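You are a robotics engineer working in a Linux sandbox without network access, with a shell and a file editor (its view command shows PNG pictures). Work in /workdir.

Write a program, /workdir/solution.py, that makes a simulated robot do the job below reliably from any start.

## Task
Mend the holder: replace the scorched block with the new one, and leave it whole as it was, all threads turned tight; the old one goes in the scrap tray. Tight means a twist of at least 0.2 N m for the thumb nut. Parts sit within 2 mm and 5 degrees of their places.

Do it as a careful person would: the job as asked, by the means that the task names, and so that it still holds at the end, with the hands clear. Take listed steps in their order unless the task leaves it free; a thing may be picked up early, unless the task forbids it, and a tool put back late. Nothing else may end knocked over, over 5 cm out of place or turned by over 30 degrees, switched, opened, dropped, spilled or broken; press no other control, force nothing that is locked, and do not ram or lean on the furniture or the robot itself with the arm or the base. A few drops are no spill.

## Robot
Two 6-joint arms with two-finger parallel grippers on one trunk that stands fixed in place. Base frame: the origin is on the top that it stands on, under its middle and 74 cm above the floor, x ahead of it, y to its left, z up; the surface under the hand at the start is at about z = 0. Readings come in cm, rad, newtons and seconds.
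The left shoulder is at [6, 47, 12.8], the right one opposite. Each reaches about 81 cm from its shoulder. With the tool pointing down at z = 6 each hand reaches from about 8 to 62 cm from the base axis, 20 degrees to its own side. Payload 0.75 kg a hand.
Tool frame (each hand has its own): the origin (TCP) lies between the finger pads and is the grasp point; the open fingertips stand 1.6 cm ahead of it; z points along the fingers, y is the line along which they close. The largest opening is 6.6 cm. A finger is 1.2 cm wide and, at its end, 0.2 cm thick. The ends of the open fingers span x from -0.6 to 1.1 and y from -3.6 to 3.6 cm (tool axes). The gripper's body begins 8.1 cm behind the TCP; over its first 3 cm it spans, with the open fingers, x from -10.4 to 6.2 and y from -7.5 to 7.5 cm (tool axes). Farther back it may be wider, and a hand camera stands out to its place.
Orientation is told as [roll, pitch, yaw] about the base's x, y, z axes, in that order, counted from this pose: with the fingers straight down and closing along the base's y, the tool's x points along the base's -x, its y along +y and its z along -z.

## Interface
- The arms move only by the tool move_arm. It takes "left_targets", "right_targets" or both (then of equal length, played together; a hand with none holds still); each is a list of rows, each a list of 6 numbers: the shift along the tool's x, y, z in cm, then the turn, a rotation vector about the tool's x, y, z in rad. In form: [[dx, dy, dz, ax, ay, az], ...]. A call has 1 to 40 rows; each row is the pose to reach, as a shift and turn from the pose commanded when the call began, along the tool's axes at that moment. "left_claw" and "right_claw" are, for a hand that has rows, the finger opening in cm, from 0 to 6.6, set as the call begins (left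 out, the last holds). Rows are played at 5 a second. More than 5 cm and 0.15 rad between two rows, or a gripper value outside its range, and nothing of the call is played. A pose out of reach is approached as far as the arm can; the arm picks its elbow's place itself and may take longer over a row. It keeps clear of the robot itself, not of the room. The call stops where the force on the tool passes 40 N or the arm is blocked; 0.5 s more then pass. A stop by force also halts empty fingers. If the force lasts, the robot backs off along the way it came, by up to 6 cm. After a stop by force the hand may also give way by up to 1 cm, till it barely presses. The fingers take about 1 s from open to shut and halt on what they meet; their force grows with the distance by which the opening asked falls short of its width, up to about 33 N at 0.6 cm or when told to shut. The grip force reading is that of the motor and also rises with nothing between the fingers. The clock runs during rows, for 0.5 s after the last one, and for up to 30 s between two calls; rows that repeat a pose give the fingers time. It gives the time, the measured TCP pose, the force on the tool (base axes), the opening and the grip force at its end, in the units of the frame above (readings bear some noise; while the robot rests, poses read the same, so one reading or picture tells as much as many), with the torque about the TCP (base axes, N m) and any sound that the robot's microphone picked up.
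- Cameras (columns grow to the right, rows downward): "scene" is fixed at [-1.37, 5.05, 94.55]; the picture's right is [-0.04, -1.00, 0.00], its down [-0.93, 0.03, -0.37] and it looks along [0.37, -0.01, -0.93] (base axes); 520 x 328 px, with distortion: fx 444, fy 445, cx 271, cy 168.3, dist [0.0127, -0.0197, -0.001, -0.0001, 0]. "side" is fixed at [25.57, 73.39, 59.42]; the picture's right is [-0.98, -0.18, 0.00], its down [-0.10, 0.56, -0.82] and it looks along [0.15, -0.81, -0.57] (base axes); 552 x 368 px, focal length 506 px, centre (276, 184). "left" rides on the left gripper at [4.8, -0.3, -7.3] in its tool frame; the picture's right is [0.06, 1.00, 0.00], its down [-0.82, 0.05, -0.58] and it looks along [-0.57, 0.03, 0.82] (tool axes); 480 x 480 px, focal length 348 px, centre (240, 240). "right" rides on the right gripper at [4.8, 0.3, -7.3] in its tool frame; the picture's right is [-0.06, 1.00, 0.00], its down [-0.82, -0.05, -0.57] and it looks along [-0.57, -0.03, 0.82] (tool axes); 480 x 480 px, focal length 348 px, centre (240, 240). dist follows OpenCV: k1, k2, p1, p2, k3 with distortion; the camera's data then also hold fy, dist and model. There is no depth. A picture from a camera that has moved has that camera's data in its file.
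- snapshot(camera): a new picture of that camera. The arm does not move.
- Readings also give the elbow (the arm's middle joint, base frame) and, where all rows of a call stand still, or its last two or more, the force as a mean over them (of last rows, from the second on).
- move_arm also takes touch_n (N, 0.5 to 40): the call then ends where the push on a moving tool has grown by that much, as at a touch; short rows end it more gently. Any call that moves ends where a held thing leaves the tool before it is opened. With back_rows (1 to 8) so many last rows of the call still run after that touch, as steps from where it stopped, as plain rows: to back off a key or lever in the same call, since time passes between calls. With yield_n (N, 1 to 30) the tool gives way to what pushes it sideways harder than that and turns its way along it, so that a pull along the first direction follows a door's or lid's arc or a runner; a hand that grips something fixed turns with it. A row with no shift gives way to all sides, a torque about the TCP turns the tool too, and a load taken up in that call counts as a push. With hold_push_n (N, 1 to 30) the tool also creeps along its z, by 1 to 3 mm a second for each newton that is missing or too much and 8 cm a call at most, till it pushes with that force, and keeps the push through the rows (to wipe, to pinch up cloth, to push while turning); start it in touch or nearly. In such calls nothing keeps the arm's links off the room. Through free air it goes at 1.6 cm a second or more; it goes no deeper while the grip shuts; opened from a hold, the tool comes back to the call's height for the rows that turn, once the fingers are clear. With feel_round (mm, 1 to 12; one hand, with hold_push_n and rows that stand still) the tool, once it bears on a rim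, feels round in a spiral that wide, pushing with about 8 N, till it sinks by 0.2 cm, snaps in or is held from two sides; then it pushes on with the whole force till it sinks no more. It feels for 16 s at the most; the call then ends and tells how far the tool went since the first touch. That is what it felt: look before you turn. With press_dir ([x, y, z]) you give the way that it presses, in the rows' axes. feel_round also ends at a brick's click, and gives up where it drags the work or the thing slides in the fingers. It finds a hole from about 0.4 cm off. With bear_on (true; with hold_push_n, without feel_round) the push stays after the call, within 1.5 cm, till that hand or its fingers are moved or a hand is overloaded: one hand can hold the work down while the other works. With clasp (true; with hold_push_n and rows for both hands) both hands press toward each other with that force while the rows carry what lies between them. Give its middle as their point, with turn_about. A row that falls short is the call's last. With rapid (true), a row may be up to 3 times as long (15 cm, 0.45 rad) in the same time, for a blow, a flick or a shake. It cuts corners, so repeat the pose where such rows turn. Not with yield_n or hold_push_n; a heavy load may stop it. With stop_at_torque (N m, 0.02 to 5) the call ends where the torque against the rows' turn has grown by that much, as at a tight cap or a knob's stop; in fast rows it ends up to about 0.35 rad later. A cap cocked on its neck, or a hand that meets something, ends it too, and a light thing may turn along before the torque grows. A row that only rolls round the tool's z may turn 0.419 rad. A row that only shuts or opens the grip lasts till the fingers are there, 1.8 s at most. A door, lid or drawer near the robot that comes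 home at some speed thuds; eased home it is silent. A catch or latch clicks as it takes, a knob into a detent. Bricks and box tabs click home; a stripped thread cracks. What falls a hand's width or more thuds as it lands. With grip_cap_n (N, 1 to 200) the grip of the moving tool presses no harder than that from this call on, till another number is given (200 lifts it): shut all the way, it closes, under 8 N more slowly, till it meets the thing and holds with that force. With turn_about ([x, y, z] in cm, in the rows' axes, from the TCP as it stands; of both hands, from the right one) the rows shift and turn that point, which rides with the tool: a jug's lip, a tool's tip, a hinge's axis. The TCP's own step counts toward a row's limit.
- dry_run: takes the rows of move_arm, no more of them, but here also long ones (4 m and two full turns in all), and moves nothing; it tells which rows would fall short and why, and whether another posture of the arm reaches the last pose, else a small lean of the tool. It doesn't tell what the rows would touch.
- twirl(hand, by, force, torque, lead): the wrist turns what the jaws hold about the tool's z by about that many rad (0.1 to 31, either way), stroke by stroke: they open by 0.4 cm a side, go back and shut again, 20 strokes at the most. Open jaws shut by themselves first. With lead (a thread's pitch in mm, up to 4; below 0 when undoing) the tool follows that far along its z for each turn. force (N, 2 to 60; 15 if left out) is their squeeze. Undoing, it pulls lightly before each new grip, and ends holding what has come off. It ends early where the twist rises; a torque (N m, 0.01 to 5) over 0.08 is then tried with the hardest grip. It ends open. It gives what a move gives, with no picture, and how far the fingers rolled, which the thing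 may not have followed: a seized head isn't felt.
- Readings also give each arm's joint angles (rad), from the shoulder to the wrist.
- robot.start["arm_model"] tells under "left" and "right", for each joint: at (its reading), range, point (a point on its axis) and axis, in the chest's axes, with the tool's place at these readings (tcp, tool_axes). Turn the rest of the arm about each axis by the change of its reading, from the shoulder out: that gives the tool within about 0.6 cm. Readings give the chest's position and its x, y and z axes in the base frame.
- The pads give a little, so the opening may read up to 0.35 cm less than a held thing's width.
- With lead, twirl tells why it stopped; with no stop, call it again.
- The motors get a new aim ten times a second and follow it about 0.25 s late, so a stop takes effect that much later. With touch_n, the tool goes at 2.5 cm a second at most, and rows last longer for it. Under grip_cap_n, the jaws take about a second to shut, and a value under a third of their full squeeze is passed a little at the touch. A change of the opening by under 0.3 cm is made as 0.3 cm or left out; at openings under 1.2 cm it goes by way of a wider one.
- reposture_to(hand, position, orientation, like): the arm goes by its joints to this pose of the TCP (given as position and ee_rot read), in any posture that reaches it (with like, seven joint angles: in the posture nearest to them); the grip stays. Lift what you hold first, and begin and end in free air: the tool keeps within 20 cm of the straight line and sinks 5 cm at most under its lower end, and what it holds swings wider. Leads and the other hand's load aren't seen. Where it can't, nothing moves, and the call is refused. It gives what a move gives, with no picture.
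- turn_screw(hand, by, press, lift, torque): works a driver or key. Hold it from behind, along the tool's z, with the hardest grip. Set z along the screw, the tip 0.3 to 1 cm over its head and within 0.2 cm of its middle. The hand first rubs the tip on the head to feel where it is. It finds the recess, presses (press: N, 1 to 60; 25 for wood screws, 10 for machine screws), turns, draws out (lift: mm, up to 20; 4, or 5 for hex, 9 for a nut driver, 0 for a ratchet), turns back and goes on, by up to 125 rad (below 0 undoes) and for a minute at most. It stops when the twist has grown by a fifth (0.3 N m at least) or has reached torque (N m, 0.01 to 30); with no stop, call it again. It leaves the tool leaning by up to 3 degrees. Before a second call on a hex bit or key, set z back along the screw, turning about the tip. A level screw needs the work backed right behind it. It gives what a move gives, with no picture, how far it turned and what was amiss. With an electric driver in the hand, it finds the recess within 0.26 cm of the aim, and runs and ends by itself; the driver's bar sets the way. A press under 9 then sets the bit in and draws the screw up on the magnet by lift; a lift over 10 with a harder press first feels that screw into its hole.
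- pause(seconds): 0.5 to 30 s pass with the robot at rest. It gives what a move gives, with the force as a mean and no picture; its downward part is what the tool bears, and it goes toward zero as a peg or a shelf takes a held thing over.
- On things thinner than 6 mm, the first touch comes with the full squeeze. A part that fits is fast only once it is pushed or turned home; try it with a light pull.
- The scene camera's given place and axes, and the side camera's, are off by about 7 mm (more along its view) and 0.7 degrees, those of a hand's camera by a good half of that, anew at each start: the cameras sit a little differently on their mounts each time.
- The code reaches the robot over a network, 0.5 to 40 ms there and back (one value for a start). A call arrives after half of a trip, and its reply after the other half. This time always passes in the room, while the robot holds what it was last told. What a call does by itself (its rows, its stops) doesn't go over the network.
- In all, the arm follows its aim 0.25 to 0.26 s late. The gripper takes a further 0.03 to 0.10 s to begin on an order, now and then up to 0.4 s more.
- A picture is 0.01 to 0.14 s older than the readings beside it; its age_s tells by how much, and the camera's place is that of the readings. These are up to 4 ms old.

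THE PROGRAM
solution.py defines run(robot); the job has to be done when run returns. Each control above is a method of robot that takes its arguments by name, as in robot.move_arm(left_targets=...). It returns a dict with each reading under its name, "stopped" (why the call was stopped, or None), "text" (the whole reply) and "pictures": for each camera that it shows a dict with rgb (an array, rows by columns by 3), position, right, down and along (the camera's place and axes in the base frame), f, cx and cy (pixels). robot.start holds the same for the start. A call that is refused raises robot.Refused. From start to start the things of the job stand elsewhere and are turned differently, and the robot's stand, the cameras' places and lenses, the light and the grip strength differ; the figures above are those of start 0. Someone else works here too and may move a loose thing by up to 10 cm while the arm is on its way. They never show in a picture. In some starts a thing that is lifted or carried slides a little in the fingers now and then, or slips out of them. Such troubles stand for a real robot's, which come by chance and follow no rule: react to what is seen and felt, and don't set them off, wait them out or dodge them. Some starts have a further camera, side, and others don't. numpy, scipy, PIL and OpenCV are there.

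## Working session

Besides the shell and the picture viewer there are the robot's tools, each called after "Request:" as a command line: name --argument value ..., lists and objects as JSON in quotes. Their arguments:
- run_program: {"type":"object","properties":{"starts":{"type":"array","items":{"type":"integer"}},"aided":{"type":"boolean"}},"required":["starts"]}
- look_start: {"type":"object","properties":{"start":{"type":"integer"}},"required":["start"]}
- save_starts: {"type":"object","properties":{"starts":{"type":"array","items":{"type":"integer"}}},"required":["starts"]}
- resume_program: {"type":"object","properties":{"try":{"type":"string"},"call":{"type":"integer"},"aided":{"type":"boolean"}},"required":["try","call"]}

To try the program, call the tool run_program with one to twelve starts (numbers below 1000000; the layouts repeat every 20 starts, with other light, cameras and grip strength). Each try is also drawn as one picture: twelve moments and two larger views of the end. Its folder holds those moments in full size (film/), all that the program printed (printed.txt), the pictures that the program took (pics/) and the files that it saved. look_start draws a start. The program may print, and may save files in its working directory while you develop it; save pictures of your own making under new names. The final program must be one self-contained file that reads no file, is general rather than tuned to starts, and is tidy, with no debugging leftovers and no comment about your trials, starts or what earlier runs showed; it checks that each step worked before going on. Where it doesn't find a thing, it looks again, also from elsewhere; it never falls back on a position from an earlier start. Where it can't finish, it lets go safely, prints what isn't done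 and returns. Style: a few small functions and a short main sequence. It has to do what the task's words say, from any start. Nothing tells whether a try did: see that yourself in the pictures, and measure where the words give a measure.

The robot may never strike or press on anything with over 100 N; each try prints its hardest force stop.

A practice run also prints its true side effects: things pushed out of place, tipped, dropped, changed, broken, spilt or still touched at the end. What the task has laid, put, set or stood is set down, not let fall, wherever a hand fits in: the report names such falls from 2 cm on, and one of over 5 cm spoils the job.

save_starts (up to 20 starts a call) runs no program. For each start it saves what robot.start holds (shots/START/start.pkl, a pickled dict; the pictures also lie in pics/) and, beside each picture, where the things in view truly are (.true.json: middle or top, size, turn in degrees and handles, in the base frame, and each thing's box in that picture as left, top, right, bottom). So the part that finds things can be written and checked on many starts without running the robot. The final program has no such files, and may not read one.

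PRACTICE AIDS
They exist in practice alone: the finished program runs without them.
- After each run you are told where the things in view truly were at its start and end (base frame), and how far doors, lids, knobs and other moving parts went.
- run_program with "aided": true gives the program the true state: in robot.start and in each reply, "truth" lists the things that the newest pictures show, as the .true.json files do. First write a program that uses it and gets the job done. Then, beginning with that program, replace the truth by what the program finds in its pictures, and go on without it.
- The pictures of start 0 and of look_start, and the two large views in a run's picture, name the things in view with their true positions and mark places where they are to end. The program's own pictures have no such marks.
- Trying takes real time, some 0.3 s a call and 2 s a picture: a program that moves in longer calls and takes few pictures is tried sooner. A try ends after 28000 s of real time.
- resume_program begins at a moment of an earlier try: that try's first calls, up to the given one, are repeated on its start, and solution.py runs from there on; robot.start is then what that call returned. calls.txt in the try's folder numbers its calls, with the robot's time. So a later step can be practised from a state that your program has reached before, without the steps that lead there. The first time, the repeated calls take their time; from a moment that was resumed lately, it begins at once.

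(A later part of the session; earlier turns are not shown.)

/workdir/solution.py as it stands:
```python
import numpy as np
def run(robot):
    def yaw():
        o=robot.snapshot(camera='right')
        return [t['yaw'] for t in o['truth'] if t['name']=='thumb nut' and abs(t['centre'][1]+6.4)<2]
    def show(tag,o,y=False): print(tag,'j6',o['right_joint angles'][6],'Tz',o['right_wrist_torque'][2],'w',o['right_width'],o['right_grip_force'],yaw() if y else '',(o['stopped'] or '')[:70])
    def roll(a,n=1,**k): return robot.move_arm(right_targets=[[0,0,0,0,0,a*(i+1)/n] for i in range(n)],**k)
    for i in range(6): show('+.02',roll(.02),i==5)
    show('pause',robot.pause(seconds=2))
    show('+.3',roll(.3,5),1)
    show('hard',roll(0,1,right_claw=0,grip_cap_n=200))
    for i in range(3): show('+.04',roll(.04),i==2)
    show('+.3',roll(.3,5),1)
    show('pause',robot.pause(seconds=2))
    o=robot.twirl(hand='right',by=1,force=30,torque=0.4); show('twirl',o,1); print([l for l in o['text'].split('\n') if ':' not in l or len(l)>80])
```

Request:
resume_program --try "011_start27" --call 399 --aided true

```text
start 27: the program ran to its end; ended at 572 s after 20 calls; force stops 0; side effects: none; picture: runs/012_start27/film.png
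truly, at the start (base frame, cm): block middle [35.9, -10.7, 1.7], turned 126.0 degrees; connector nest middle [29.5, 0.0, 4.2], turned -90.0 degrees; thumb nut middle [29.5, 6.4, 4.6], turned -90.0 degrees; thumb nut middle [29.5, -6.4, 4.6], turned -90.0 degrees; scorched block middle [29.5, 0.0, 3.1], turned -90.0 degrees; scrap tray top [15.7, -13.1, 0.4], turned 40.0 degrees; test holder leaflet middle [58.8, 1.8, 13.3], turned -105.0 degrees; scrap tray middle [15.7, -13.1, 1.4], turned 40.0 degrees; parts bin middle [37.0, -57.0, 5.0], turned -92.0 degrees
truly, at the end (base frame, cm): block middle [29.5, 0.0, 3.1], turned 90.0 degrees; connector nest middle [29.6, 0.0, 4.2], turned -90.0 degrees; thumb nut middle [38.9, 7.5, 0.8], turned -170.0 degrees; thumb nut middle [29.5, -6.4, 4.6], turned -12.0 degrees; scorched block middle [15.7, -12.7, 2.1], turned -50.0 degrees; scrap tray top [15.8, -13.1, 0.4], turned 40.0 degrees; scrap tray middle [15.8, -13.1, 1.4], turned 40.0 degrees; parts bin middle [37.0, 56.0, 5.0], turned -88.0 degrees; test holder leaflet middle [58.8, 1.8, 13.3], turned -105.0 degrees
+.02 j6 -0.977 Tz 0.22 w 2.59 22.9  
+.02 j6 -0.955 Tz 0.21 w 2.59 23.1  
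+.02 j6 -0.937 Tz 0.25 w 2.59 23.3  
+.02 j6 -0.916 Tz 0.23 w 2.59 22.9  
+.02 j6 -0.894 Tz 0.2 w 2.59 22.8  
+.02 j6 -0.88 Tz 0.21 w 2.59 22.9 [-10.0] 
pause j6 -0.876 Tz 0.1 w 2.59 22.3  
+.3 j6 -0.583 Tz 0.26 w 2.59 23.0 [-10.0] 
hard j6 -0.578 Tz 0.23 w 2.55 32.6  
+.04 j6 -0.541 Tz 0.26 w 2.55 32.3  
+.04 j6 -0.501 Tz 0.21 w 2.55 31.6  
+.04 j6 -0.464 Tz 0.24 w 2.55 31.4 [-10.0] 
+.3 j6 -0.164 Tz 0.37 w 2.55 32.7 [-11.0] 
pause j6 -0.161 Tz 0.21 w 2.55 32.6  
twirl j6 0.222 Tz -0.01 w 4.07 0.0 [-12.0] 
[]
```

```bash
cd /workdir && ls && cat mk.sh && wc -l src/* dev/* && cat src/10_head.py src/20_shapes.py src/30_vision.py
```

```text
dev
mk.sh
pics
runs
shots
solution.py
src
start0
view
#!/bin/sh
cd /workdir; cat src/[1-6]*.py dev/foot.py > solution.py; python3 -c "import solution"
      70 src/10_head.py
     101 src/20_shapes.py
     135 src/30_vision.py
      80 src/35_map.py
     201 src/40_arm.py
     206 src/50_bench.py
     242 src/60_steps.py
      45 dev/base.py
  949289 dev/cal1.pkl
      17 dev/cal1.py
      36 dev/cal2.py
      10 dev/calls.py
      25 dev/col1.py
      59 dev/e1.py
      21 dev/e2.py
      54 dev/e3.py
      16 dev/e4.py
      56 dev/e5.py
       4 dev/e6.py
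      40 dev/fing.py
      19 dev/fits.py
      66 dev/foot.py
      23 dev/fric.py
      15 dev/fric2.py
      20 dev/fric3.py
      12 dev/fric4.py
      34 dev/geo0.py
     139 dev/geo1.py
      47 dev/geo2.py
      12 dev/geo3.py
      26 dev/map1.py
      26 dev/sheet.py
      15 dev/summ.py
       5 dev/z.py
  951166 total
"""Mend the test holder: swap its scorched block for the new one.

Lengths are in cm and poses are 4 x 4 matrices in the base frame. Each arm first
calibrates itself on the holder, by fitting the holder's edges in its hand camera.
"""
import itertools

import cv2
import numpy as np
from scipy.optimize import least_squares
from scipy.spatial.transform import Rotation


class Trouble(Exception):
    """A step did not work out."""


# ---------------------------------------------------------------- poses

def pose(place=(0, 0, 0), turn=(0, 0, 0)):
    """The pose with this origin, turned by this rotation vector."""
    T = np.eye(4)
    T[:3, :3], T[:3, 3] = cv2.Rodrigues(np.array(turn, float))[0], place
    return T


def spin(angle):
    return pose(turn=(0, 0, angle))


def inv(T):
    return np.linalg.inv(T)


def carried(T, points):
    return points @ T[:3, :3].T + T[:3, 3]


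def twist(T):
    """A pose as six numbers: origin and rotation vector."""
    return np.r_[T[:3, 3], Rotation.from_matrix(T[:3, :3]).as_rotvec()]


def nudged(T, step):
    """T shifted, and turned about its own origin, along the outer axes."""
    out = pose(turn=step[3:]) @ T
    out[:3, 3] = T[:3, 3] + step[:3]
    return out


def gap(target, T):
    """The nudge that takes T to the target."""
    return np.r_[target[:3, 3] - T[:3, 3], twist(target @ inv(T))[3:]]


def raised(T, dz):
    return pose((0, 0, dz)) @ T


def heading(T):
    return np.arctan2(T[1, 0], T[0, 0])


def norm(v):
    return np.linalg.norm(v, axis=-1)


DOWN = pose(turn=(0, np.pi, 0))


# ---------------------------------------------------------------- what the parts look like

def box(size_x, size_y, radius, foot, top, x=0.0, y=0.0):
    """An upright box with rounded corners; a full radius makes it a cylinder."""
    return np.array([size_x / 2 - radius, size_y / 2 - radius, radius, foot, top, x, y])


def rim(solid, z, step=0.16):
    """Points round a box at height z, and the outward normals there."""
    half, radius, centre = solid[:2], solid[2], solid[5:]
    points, normals = [], []
    for k, out in enumerate(np.array([[1, 0], [0, 1], [-1, 0], [0, -1]])):
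        along = np.array([-out[1], out[0]])
        for share in spread(2 * half[1 - k % 2], step):
            points.append((out + along * (2 * share - 1)) * half + out * radius)
            normals.append(out)
        for angle in spread(max(radius * np.pi / 2, step), step) * np.pi / 2:
            normals.append(out * np.cos(angle) + along * np.sin(angle))
            points.append((out + along) * half + normals[-1] * radius)
    return np.c_[points + centre, np.full(len(points), z)], np.c_[normals, np.zeros(len(points))]


def spread(length, step):
    count = int(round(length / step))
    return (np.arange(count) + 0.5) / max(count, 1)


class Shape:
    """A thing made of boxes. Marks are further edges on it, each the top rim of a box."""

    def __init__(self, solids, marks=(), feet=True):
        self.solids, self.marks, self.feet = list(solids), list(marks), feet
        rims = [rim(s, s[4]) for s in self.solids + self.marks]
        rims += [rim(s, s[3]) for s in self.solids if feet]
        self.points, normals = (np.vstack(part) for part in zip(*rims))
        self.tangents = np.cross((0, 0, 1), normals)
        self.hull = np.vstack([rim(s, z, 0.4)[0] for s in self.solids for z in s[3:5]])
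        self.size = self.hull.max(0) * (2, 2, 1)

    def holds(self, points):
        inside = np.zeros(points.shape[:-1], bool)
        for s in self.solids:
            out = np.abs(points[..., :2] - s[5:]) - s[:2]
            depth = norm(np.maximum(out, 0)) + np.minimum(out.max(-1), 0) - s[2]
            inside |= (depth < -0.005) & (points[..., 2] > s[3] + 0.005) & (points[..., 2] < s[4] - 0.005)
        return inside

    def hides(self, points, eye):
        rays = (eye - points) / norm(eye - points)[:, None]
        return self.holds(points[:, None] + rays[:, None] * np.arange(0.1, 7, 0.2)[:, None]).any(1)

    def edges(self, eye):
        """Points and directions of the edges seen from the eye, upright outlines included."""
        points, tangents = [self.points], [self.tangents]
        for s in self.solids:
            ring = rim(s, 0, 0.04)[0]
            rays = ring - eye
            bearing = np.angle((rays[:, 0] + 1j * rays[:, 1]) / complex(*(s[5:] - eye[:2])))
            heights = s[3] + spread(s[4] - s[3], 0.16)[1:-1] * (s[4] - s[3])
            for corner in ring[[bearing.argmin(), bearing.argmax()]] if np.ptp(bearing) < 3 else ():
                points.append(corner + np.outer(heights, (0, 0, 1)))
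                tangents.append(np.tile((0.0, 0.0, 1.0), (len(heights), 1)))
        points, tangents = np.vstack(points), np.vstack(tangents)
        seen = ~self.hides(points, eye)
        return points[seen], tangents[seen]


class Fingers:
    """The outline of both fingers in the tool frame, as the hand camera sees it."""
    CORNERS = np.array([[1.268, 1.103, -0.5], [0.828, 0.166, 1.658], [0.828, 0.016, 1.658],
                        [-0.16, 0.014, 1.658], [-1.506, 0.391, -2.0]])

    def __init__(self, width):
        self.chains = [(self.CORNERS + (0, width / 2, 0)) * (1, side, 1) for side in (1, -1)]

    def edges(self, eye):
        runs = [(a, b - a) for chain in self.chains for a, b in zip(chain, chain[1:])]
        points = [a + np.outer(spread(norm(d), 0.1), d) for a, d in runs]
        return np.vstack(points), np.vstack([np.tile(d / norm(d), (len(p), 1)) for (_, d), p in zip(runs, points)])


def rod(width, foot, top, y=0.0):
    return box(width, width, width / 2, foot, top, y=y)


def shifted(boxes, T):
    return [b + (0, 0, 0, T[2, 3], T[2, 3], T[0, 3], T[1, 3]) for b in boxes]


# A thing's frame lies under its middle, with y along its length.
STUDS, STUD_TOP, PITCH = (-6.4, 6.4), 4.54, 0.125
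BASE = Shape([box(7.15, 20.07, 0.57, 0, 0.49), box(6.32, 16.3, 0.36, 0.49, 2.4)] + [rod(0.78, 2.4, 4.44, y) for y in STUDS],
             [box(2.96, 3.97, 0, 0, 2.4)] + [rod(0.58, 0, STUD_TOP, y) for y in STUDS], feet=False)
NEST = Shape([box(4.4, 16, 0.62, 0, 1.4), box(4.4, 5.2, 0.34, 1.4, 3.6)],
             [box(2.3, 3.1, 0, 0, 3.6)] + [rod(0.86, 0, 1.4, y) for y in STUDS])
NUT = Shape([rod(2.64, 0.4, 1.6)], [rod(0.86, 0, 1.6)])
BLOCK = Shape([box(2.6, 3.6, 0.1, 0, 2.29)])
TRAY = Shape([box(10, 14, 0.1, 0, 2.8)], feet=False)
PINS, TRAY_FLOOR = [box(1.1, 1.9, 0.1, 2.29, 3.4)], 0.4


# ---------------------------------------------------------------- fitting shapes to hand pictures

def camera_pose(picture):
    T = pose(picture["position"])
    T[:3, :3] = Rotation.from_matrix(np.c_[picture["right"], picture["down"], picture["along"]]).as_matrix()
    return T


def colours(rgb, table):
    """Masks of the colours that matter, judged against the table's, which is the median within that mask."""
    logs = np.log(rgb.astype(np.float32) + 8)
    red, green, blue = np.moveaxis(logs - np.median(logs[table], 0), -1, 0)
    light, tint = (red + green + blue) / 3, (red - green) + 1j * (green - blue)
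    hue = np.where(np.abs(tint) > 0.25, np.angle(tint, deg=True), np.nan)
    return {"table": (np.abs(light) < 0.22) & (np.abs(tint) < 0.12), "white": (light > 0.22) & np.isnan(hue),
            "red": np.abs(hue) < 20, "brown": np.abs(hue - 39) < 18, "brass": np.abs(hue - 80) < 22,
            "blue": np.abs(hue + 120) < 30}


class View:
    """One hand picture. Poses passed to it are in the camera's frame."""

    def __init__(self, picture):
        self.rgb, self.focal = picture["rgb"], picture["f"]
        self.centre = np.array([picture["cx"], picture["cy"]]) - 0.5
        lab = cv2.cvtColor(self.rgb.astype(np.float32) / 255, cv2.COLOR_RGB2Lab)
        self.lab = cv2.GaussianBlur(lab * np.float32([2.2, 1.5, 1.5]), (0, 0), 0.7)
        self.free = np.zeros(self.rgb.shape[:2], np.uint8)
        self.free[4:-4, 4:-4] = 1

    def pixels(self, points):
        return points[..., :2] / np.maximum(points[..., 2:], 0.5) * self.focal + self.centre

    def cover(self, outline, margin=5):
        """Leave out the part of the picture within this outline."""
        outline = [np.int32(np.round(outline))]
        cv2.fillPoly(self.free, outline, 0)
        cv2.polylines(self.free, outline, True, 0, 2 * margin)

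    def cover_fingers(self, tool, width):
        for chain in Fingers(width).chains:
            p = self.pixels(carried(tool, chain))
            outer, inner = p[1] + 6 * (p[0] - p[1]), p[3] + 4 * (p[4] - p[3])
            self.cover(np.vstack([outer, p[1:4], inner, (outer[0], inner[1])]))

    def silhouette(self, shape, T):
        return cv2.convexHull(np.int32(np.round(self.pixels(carried(T, shape.hull)))))[:, 0]

    def share(self, colour, shape, T):
        """How much of the shape's silhouette has this colour."""
        inside = cv2.fillConvexPoly(np.zeros_like(self.free), self.silhouette(shape, T), 1) & self.free
        plain = (np.ptp(self.rgb, axis=2) < 0.25 * self.rgb.max(2)) & (self.rgb.max(2) > 50)
        return colours(self.rgb, plain)[colour][inside > 0].sum() / max(inside.sum(), 1)

    def outline(self, shape, T):
        """The shape's visible edge points, their pixels and the edges' normals in the picture."""
        points, tangents = shape.edges(inv(T)[:3, 3])
        pixels = self.pixels(carried(T, points))
        run = self.pixels(carried(T, points + 0.02 * tangents)) - pixels
        return points, pixels, np.c_[run[:, 1], -run[:, 0]] / (norm(run)[:, None] + 1e-9)

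    def is_free(self, pixels):
        column, row = np.clip(np.int32(np.round(pixels)), 0, np.array(self.free.shape[::-1]) - 1).T
        return self.free[row, column] > 0

    def nearest_edges(self, pixels, normals, reach):
        """How far along each normal the strongest edge lies, and a weight for it."""
        steps = np.arange(-reach - 1.5, reach + 1.6, 0.5)
        along = normals[:, None, None, ::-1] * (1, -1) * np.array([-2.0, 0.0, 2.0])[:, None]
        grid = pixels[:, None, None] + normals[:, None, None] * steps[:, None, None] + along
        colours = cv2.remap(self.lab, grid.reshape(len(pixels), -1, 2).astype(np.float32), None, cv2.INTER_LINEAR,
                            borderMode=cv2.BORDER_REPLICATE).reshape(len(pixels), len(steps), 3, 3).mean(2)
        slope, steps = norm(colours[:, 4:] - colours[:, :-4]), steps[2:-2]
        peaks = (slope[:, 1:-1] >= slope[:, :-2]) & (slope[:, 1:-1] >= slope[:, 2:])
        best = np.argmax(peaks * (np.sqrt(slope) * np.exp(-0.5 * (steps / reach) ** 2))[:, 1:-1], 1) + 1
        before, peak, after = (slope[np.arange(len(best)), best + k] for k in (-1, 0, 1))
        offsets = steps[best] + np.clip(0.25 * (before - after) / np.minimum(before - 2 * peak + after, -1e-6), -0.5, 0.5)
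        usable = peaks.any(1) & (peak > 5) & self.is_free(pixels + normals * offsets[:, None])
        return offsets, usable * np.minimum(peak / 20, 1)

    def fit(self, shape, guess, doubt, reaches=(8, 6, 4, 3, 2, 2)):
        """Refine a pose whose covariance, in the shape's own axes, is doubt.

        Gives the pose, the information that the picture holds on it, and the share of edges that match.
        """
        T, prior = guess, inv(doubt)
        for reach in reaches:
            points, pixels, normals = self.outline(shape, T)
            free = self.is_free(pixels)
            if free.sum() < 15:
                return guess, np.zeros((6, 6)), 0.0
            points, pixels, normals = points[free], pixels[free], normals[free]
            offsets, weights = self.nearest_edges(pixels, normals, reach)
            q = carried(T, points)
            pull = np.c_[normals, -(normals * q[:, :2]).sum(1) / q[:, 2]] * self.focal / q[:, 2:] @ T[:3, :3]
            J, step, drift = np.c_[pull, np.cross(points, pull)], np.zeros(6), twist(inv(guess) @ T)
            for _ in range(5):
                misses = offsets - J @ step
                trust = weights / (1 + (4 * misses / reach) ** 2) / (1 + reach / 2) ** 2
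                information = J.T @ (J * trust[:, None])
                step = np.linalg.solve(information + prior, J.T @ (trust * offsets) - prior @ drift)
            T = T @ pose(step[:3], step[3:])
        return T, information, np.mean((weights > 0) & (np.abs(misses) < 1))

    def search(self, shape, guesses, reach):
        """Slide each guess over the picture by up to reach pixels; give the one whose edges match best."""
        smooth = cv2.GaussianBlur(self.lab, (0, 0), 1.6)
        gx, gy = cv2.Sobel(smooth, -1, 1, 0) / 8, cv2.Sobel(smooth, -1, 0, 1) / 8
        across = [norm(gx * np.cos(a) + gy * np.sin(a)) for a in np.arange(8) * np.pi / 8]
        maps = [np.pad(np.clip(across[k] - across[k - 4], 0, 5) * self.free, 2 * reach) for k in range(8)]
        size, found = 2 * reach + 1, []
        for T in guesses:
            _, pixels, normals = self.outline(shape, T)
            slants = np.int32(np.round(np.arctan2(normals[:, 1], normals[:, 0]) * 8 / np.pi)) % 8
            score = np.zeros((size, size), np.float32)
            for (x, y), k in zip(np.int32(np.round(pixels)) + reach, slants):
                if 0 <= min(x, y) and max(x, y) + size <= len(maps[k]):
                    score += maps[k][y:y + size, x:x + size]
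            shift = np.array(cv2.minMaxLoc(score)[3]) - reach
            middle = np.median(pixels, 0) - self.centre
            swing = Rotation.align_vectors([np.r_[middle + shift, self.focal]], [np.r_[middle, self.focal]])[0]
            found.append((score.max() / np.sqrt(len(pixels)), pose(turn=swing.as_rotvec()) @ T))
        return max(found, key=lambda f: f[0])[1]


def doubt(*sigmas):
    """A covariance from three sigmas in cm and three in degrees."""
    return np.diag(np.r_[sigmas[:3], np.radians(sigmas[3:])] ** 2)


def root(information):
    values, axes = np.linalg.eigh(information)
    return np.sqrt(np.maximum(values, 0))[:, None] * axes.T
```

```bash
cd /workdir && cat src/35_map.py src/40_arm.py
```

```text
# ---------------------------------------------------------------- the table from above

CELL = 0.25
GRID = np.dstack(np.meshgrid(np.arange(0, 66, CELL), np.arange(-60, 60, CELL), indexing="ij"))


def cells(points):
    index = np.int32(np.round((points[..., :2] - GRID[0, 0]) / CELL))
    return tuple(np.moveaxis(np.clip(index, 0, np.array(GRID.shape[:2]) - 1), -1, 0))


def morph(image, operation, radius):
    size = 2 * round(radius / CELL) + 1
    return cv2.morphologyEx(np.float32(image), operation, cv2.getStructuringElement(cv2.MORPH_ELLIPSE, (size, size)))


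def depth_in(mask):
    return cv2.distanceTransform(np.uint8(mask), cv2.DIST_L2, 5) * CELL


def blobs(mask):
    return cv2.findContours(np.uint8(mask), cv2.RETR_EXTERNAL, cv2.CHAIN_APPROX_SIMPLE)[0]


def filled(mask, least_area=0):
    large = [blob for blob in blobs(mask) if cv2.contourArea(blob) * CELL ** 2 >= least_area]
    return cv2.drawContours(np.zeros(mask.shape, np.uint8), large, -1, 1, -1) > 0


def relief(solids, T):
    """The height map of these boxes at this pose."""
    heights = np.zeros(GRID.shape[:2], np.float32)
    for solid in sorted(solids, key=lambda s: s[4]):
        corners = carried(T, np.vstack([rim(solid, z, 0.4)[0] for z in solid[3:5]]))
        cv2.fillConvexPoly(heights, cv2.convexHull(np.c_[cells(corners)[::-1]]), corners[:, 2].max())
    return heights


class Plan:
    """Any camera's picture, redrawn as a map of the table's colours."""
    LEVEL = 2.0

    def __init__(self, picture, camera, holder=None):
        self.eye = camera[:3, 3]
        points = carried(inv(camera), np.dstack([GRID, np.full(GRID.shape[:2], self.LEVEL)]))
        lens = np.array([[picture["f"], 0, picture["cx"]], [0, picture.get("fy", picture["f"]), picture["cy"]], [0, 0, 1]])
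        pixels = cv2.projectPoints(points.reshape(-1, 3), np.zeros(3), np.zeros(3), lens, picture.get("dist"))[0]
        pixels = np.float32(pixels).reshape(GRID.shape) - 0.5
        self.seen = (points[..., 2] > 0.6 * norm(points)) & (pixels > 1).all(2) & (pixels < np.array(picture["rgb"].shape[1::-1]) - 2).all(2)
        self.rgb = cv2.remap(picture["rgb"], pixels, None, cv2.INTER_LINEAR)
        plain = self.seen & (np.ptp(self.rgb, axis=2) < 0.25 * self.rgb.max(2)) & (self.rgb.max(2) > 50)
        self.masks = {name: mask & self.seen for name, mask in colours(self.rgb, plain).items()}
        self.holder = np.zeros_like(self.seen) if holder is None else morph(relief(BASE.solids, holder), cv2.MORPH_DILATE, 0.5) > 0
        clutter = self.seen & ~self.masks["table"] & ~self.holder & (morph(self.masks["red"], cv2.MORPH_DILATE, 1) == 0)
        self.furniture = filled(morph(filled(morph(clutter, cv2.MORPH_CLOSE, 1)), cv2.MORPH_OPEN, 2.5), 220)

    def candidates(self, colour, size):
        """Poses of the patches that have this colour and about this size, the best first."""
        mask = self.masks[colour] & (depth_in(~self.furniture) > 0.6) & ~(self.holder & (colour == "white"))
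        found = []
        for blob in blobs(morph(morph(mask, cv2.MORPH_CLOSE, 0.5), cv2.MORPH_OPEN, 0.5)):
            corners = cv2.boxPoints(cv2.minAreaRect(blob))[:, ::-1] * CELL + GRID[0, 0]
            short, long = sorted(np.diff(corners[:3], axis=0), key=norm)
            misfit = np.abs(np.log((norm(np.array([short, long])) + CELL) / size[:2])).max()
            ray = np.r_[corners.mean(0), self.LEVEL] - self.eye
            place = self.eye + ray * (0.7 * size[2] - self.eye[2]) / ray[2]
            if misfit < 0.6:
                found.append((misfit, pose((*place[:2], 0), (0, 0, np.arctan2(-long[0], long[1])))))
        return [T for _, T in sorted(found, key=lambda f: f[0])]

    def find_holder(self):
        """The holder's pose, from a blue plate with a brass nut at each end."""
        nuts = [T[:3, 3] for T in self.candidates("brass", (2.6, 2.6, 7.2))]
        for nest in self.candidates("blue", (4.4, 14, 6)):
            for a, b in itertools.permutations(nuts, 2):
                if b[1] > a[1] and abs(norm(b - a) - np.ptp(STUDS)) < 1 and norm((a + b) / 2 - nest[:3, 3]) < 2:
                    return pose((a + b) / 2, (0, 0, np.arctan2(a[0] - b[0], b[1] - a[1])))
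        return None


# ---------------------------------------------------------------- one arm

class Arm:
    """Moves one arm by its true tool pose, which differs from the reading by the calibrated errors."""
    JOINTS = [0, 1, 3, 4, 5, 6]
    # Expected size of the errors: camera mount (shift, turn), joint zeros, shift of the whole arm.
    SIGMAS = np.r_[[0.5] * 3, np.radians([0.4, 0.4, 0.4, 3, 0.6, 0.7, 3, 3, 3]), 2.0, 2.0, 0.4]
    FRICTION = np.array([4.5, 10, 7.3, 1.2, 1.2, 5]) / 1000
    SLACK = doubt(0.025, 0.025, 0.025, 0.12, 0.12, 0.12)

    def __init__(self, robot, side):
        self.robot, self.side, self.reply = robot, side, robot.start
        model = robot.start["arm_model"][side]
        self.zero, self.limits, self.axes, self.pivots = (
            np.array(model[key])[self.JOINTS] for key in ("at", "range", "axis", "point"))
        self.pivots = self.pivots + robot.start["chest position"]
        self.zero_pose = pose(np.add(model["tcp"], robot.start["chest position"]))
        self.zero_pose[:3, :3] = Rotation.from_matrix(np.transpose(model["tool_axes"])).as_matrix()
        self.command = self.reading()
        self.given_mount = inv(self.reading()) @ camera_pose(robot.start["pictures"][side])
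        self.errors, self.covariance = np.zeros(15), np.diag(self.SIGMAS ** 2)
        self.sightings, self.bias = [], np.zeros(6)
        self.part, self.grip = None, None

    def get(self, name):
        return np.array(self.reply[f"{self.side}_{name}"])

    def joints(self):
        return self.get("joint angles")[self.JOINTS]

    def reading(self):
        return pose(self.get("position"), Rotation.from_euler("xyz", self.get("ee_rot")).as_rotvec()) @ DOWN

    def forward(self, joints):
        """The tool pose at these joint angles, and its Jacobian."""
        T, axes, pivots = np.eye(4), [], []
        for axis, pivot, angle in zip(self.axes, self.pivots, joints - self.zero):
            axes.append(T[:3, :3] @ axis)
            pivots.append(carried(T, pivot))
            turn = pose(turn=axis * angle)
            turn[:3, 3] = pivot - turn[:3, :3] @ pivot
            T = T @ turn
        T = T @ self.zero_pose
        return T, np.c_[np.cross(axes, T[:3, 3] - pivots), axes].T

    def inverse(self, target):
        """Joint angles for a tool pose, or None if it lies too near the arm's limits."""
        joints = self.zero.copy()
        for _ in range(25):
            T, J = self.forward(joints)
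            miss = gap(target, T)
            if np.abs(miss).max() < 1e-3:
                joints[5] = (joints[5] + np.pi) % (2 * np.pi) - np.pi
                room = np.minimum(joints - self.limits[:, 0], self.limits[:, 1] - joints)
                return joints if (room > (0.1, 0.1, 0.3, 1.5, 0.1, 0.15)).all() and joints[4] > 0.25 else None
            step = np.linalg.lstsq(J, miss, rcond=1e-4)[0]
            joints += step * np.r_[[min(1, 0.5 / np.abs(step[:5]).max())] * 5, 1]
        return None

    def offset(self, joints, errors):
        """The nudge from the read tool pose to the true one."""
        T, J = self.forward(joints)
        sag = np.eye(6)[2] * (0.021 + 0.00093 * (J[2, 2] - J[2, 4]))
        return gap(self.forward(joints + errors[6:12] + sag)[0], T) + np.r_[errors[12:], 0, 0, 0]

    def tool(self):
        return nudged(self.reading(), self.offset(self.joints(), self.errors))

    def mount(self, errors=None):
        errors = self.errors if errors is None else errors
        return nudged(self.given_mount, errors[:6])

    # -- seeing

    def picture(self):
        return self.robot.snapshot(camera=self.side)["pictures"][self.side]

    def look(self, fingers=True):
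        """A picture with the fingers masked, and the camera's true pose."""
        view = View(self.picture())
        if fingers:
            view.cover_fingers(inv(self.mount()), self.get("width"))
        return view, self.tool() @ self.mount()

    def learn(self, view, shape, predict, reach=0):
        """Fit a shape whose pose in the camera is predict(errors), and update the errors from it."""
        guess, steps = predict(self.errors), np.diag(self.SIGMAS) * 0.01
        J = np.transpose([twist(inv(guess) @ predict(self.errors + step)) / step.max() for step in steps])
        covariance = J @ self.covariance @ J.T + self.SLACK
        if reach:
            guess = view.search(shape, [guess @ spin(a) for a in np.radians(np.arange(-12, 13, 2))], reach)
        seen, information, match = view.fit(shape, guess, covariance * 2)
        if match < 0.45:
            return False
        information = inv(inv(information + np.eye(6) * 1e-3) + self.SLACK)
        self.sightings.append((predict, inv(seen), root(information)))

        def misses(scaled):
            return np.concatenate([scaled] + [weight @ twist(back @ expected(scaled * self.SIGMAS))
                                              for expected, back, weight in self.sightings])
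        best = least_squares(misses, self.errors / self.SIGMAS, loss="soft_l1", f_scale=2, max_nfev=8)
        self.errors = best.x * self.SIGMAS
        self.covariance = inv(best.jac.T @ best.jac) * np.outer(self.SIGMAS, self.SIGMAS)
        return True

    def learn_mount(self):
        view, _ = self.look(fingers=False)
        return self.learn(view, Fingers(self.get("width")), lambda errors: inv(self.mount(errors)), reach=50)

    def learn_from(self, shape, place, reach=0):
        reading, joints = self.reading(), self.joints()
        return self.learn(self.look()[0], shape, lambda errors: inv(
            nudged(reading, self.offset(joints, errors)) @ self.mount(errors)) @ place, reach)

    # -- moving

    def play(self, rows, claw=None, **options):
        """Play rows of move_arm and keep track of the commanded pose; gives the reason of a stop."""
        rows = np.array(rows, float)
        if claw is not None:
            options[f"{self.side}_claw"] = float(claw)
        self.reply = self.robot.move_arm(**{f"{self.side}_targets": rows.tolist()}, **options)
        stopped, last = self.reply["stopped"], rows[-1]
        if not stopped:
            self.command = self.command @ pose(last[:3], last[3:])
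        elif "row's line" in stopped and norm(last[:3]) > 0.05 and norm(last[3:]) < 0.05:
            share = (inv(self.command) @ self.reading())[:3, 3] @ last[:3] / (last[:3] @ last[:3])
            self.command = self.command @ pose(last[:3] * share, last[3:] * np.clip(share, 0, 1))
        else:
            self.command = self.reading()
        return stopped

    def send(self, command, pace=3.0, **options):
        """Move the commanded pose in a straight line, by pace cm a row."""
        way = twist(inv(self.command) @ command)
        count = int(np.clip(np.ceil(max(norm(way[:3]) / pace, norm(way[3:]) / 0.13)), 1, 40))
        return self.play(np.outer(np.arange(1, count + 1) / count, way), **options)

    def shift(self, step, **options):
        return self.send(nudged(self.command, np.r_[step, 0, 0, 0][:6]), **options)

    def roll(self, angle, sink=0.0, pace=0.4, **options):
        """Turn about the tool's z; positive turns are clockwise seen from above."""
        count = int(np.clip(np.ceil(abs(angle) / pace), 1, 40))
        return self.play(np.outer(np.arange(1, count + 1) / count, (0, 0, sink, 0, 0, angle)), **options)

    def jaws(self, width, force=200):
        return self.play([np.zeros(6)], width, grip_cap_n=force)

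    def wrist(self, joints=None):
        """How far the wrist is rolled, in the sense of roll()."""
        return (self.joints() if joints is None else joints)[5] * np.sign(self.axes[5] @ self.zero_pose[:3, 2])

    def uncorrected(self, target):
        """The reading at which the tool is at this true pose."""
        joints = self.inverse(target)
        return nudged(target, -self.offset(self.joints() if joints is None else joints, self.errors))

    def reaches(self, target, rise=5):
        return all(self.inverse(self.uncorrected(raised(target, dz))) is not None for dz in (0, rise))

    def go(self, target, **options):
        """Go straight to a true tool pose, to within the joints' friction."""
        before = self.joints()
        stopped = self.send(self.uncorrected(target), **options)
        if not stopped:
            self.note_friction(before)
        return stopped

    def glide(self, target, pace=1.0, free=True, **options):
        """Move a short, straight way to a true pose, leading each joint by its friction."""
        here, miss, before = self.reading(), gap(target, self.tool()), self.joints()
        J = self.forward(before)[1]
        need = np.linalg.solve(J, miss)
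        lead = J @ (self.bias + self.FRICTION * np.sign(need) * (np.abs(need) > 0.0008))
        count = int(np.clip(np.ceil(max(norm(miss[:3]) / pace, norm(miss[3:]) / 0.1)), 1, 38))
        shares = np.minimum(np.arange(1, count + 2) / count, 1)
        stopped = self.play([twist(inv(self.command) @ nudged(here, lead + miss * s)) for s in shares], **options)
        if free and not stopped:
            self.note_friction(before)
        return stopped

    def note_friction(self, before):
        """After a move through free air, estimate the middle of each joint's dead band."""
        lag = np.linalg.solve(self.forward(self.joints())[1], gap(self.command, self.reading()))
        moved = self.joints() - before
        self.bias = np.where(np.abs(moved) > 0.0025, lag - self.FRICTION * np.sign(moved),
                             np.clip(self.bias, lag - self.FRICTION, lag + self.FRICTION))

    def settle(self, target, within=(0.1, 0.1, 0.12), tries=8):
        """Glide until the tool is within so much of the target, along its own axes."""
        for _ in range(tries):
            miss = twist(inv(target) @ self.tool())
            if norm(np.r_[miss[:3] / within, miss[3:] / 0.015]) < 1.1:
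                break
            stopped = self.glide(target, touch_n=12)
            if stopped:
                return stopped
        return None
```

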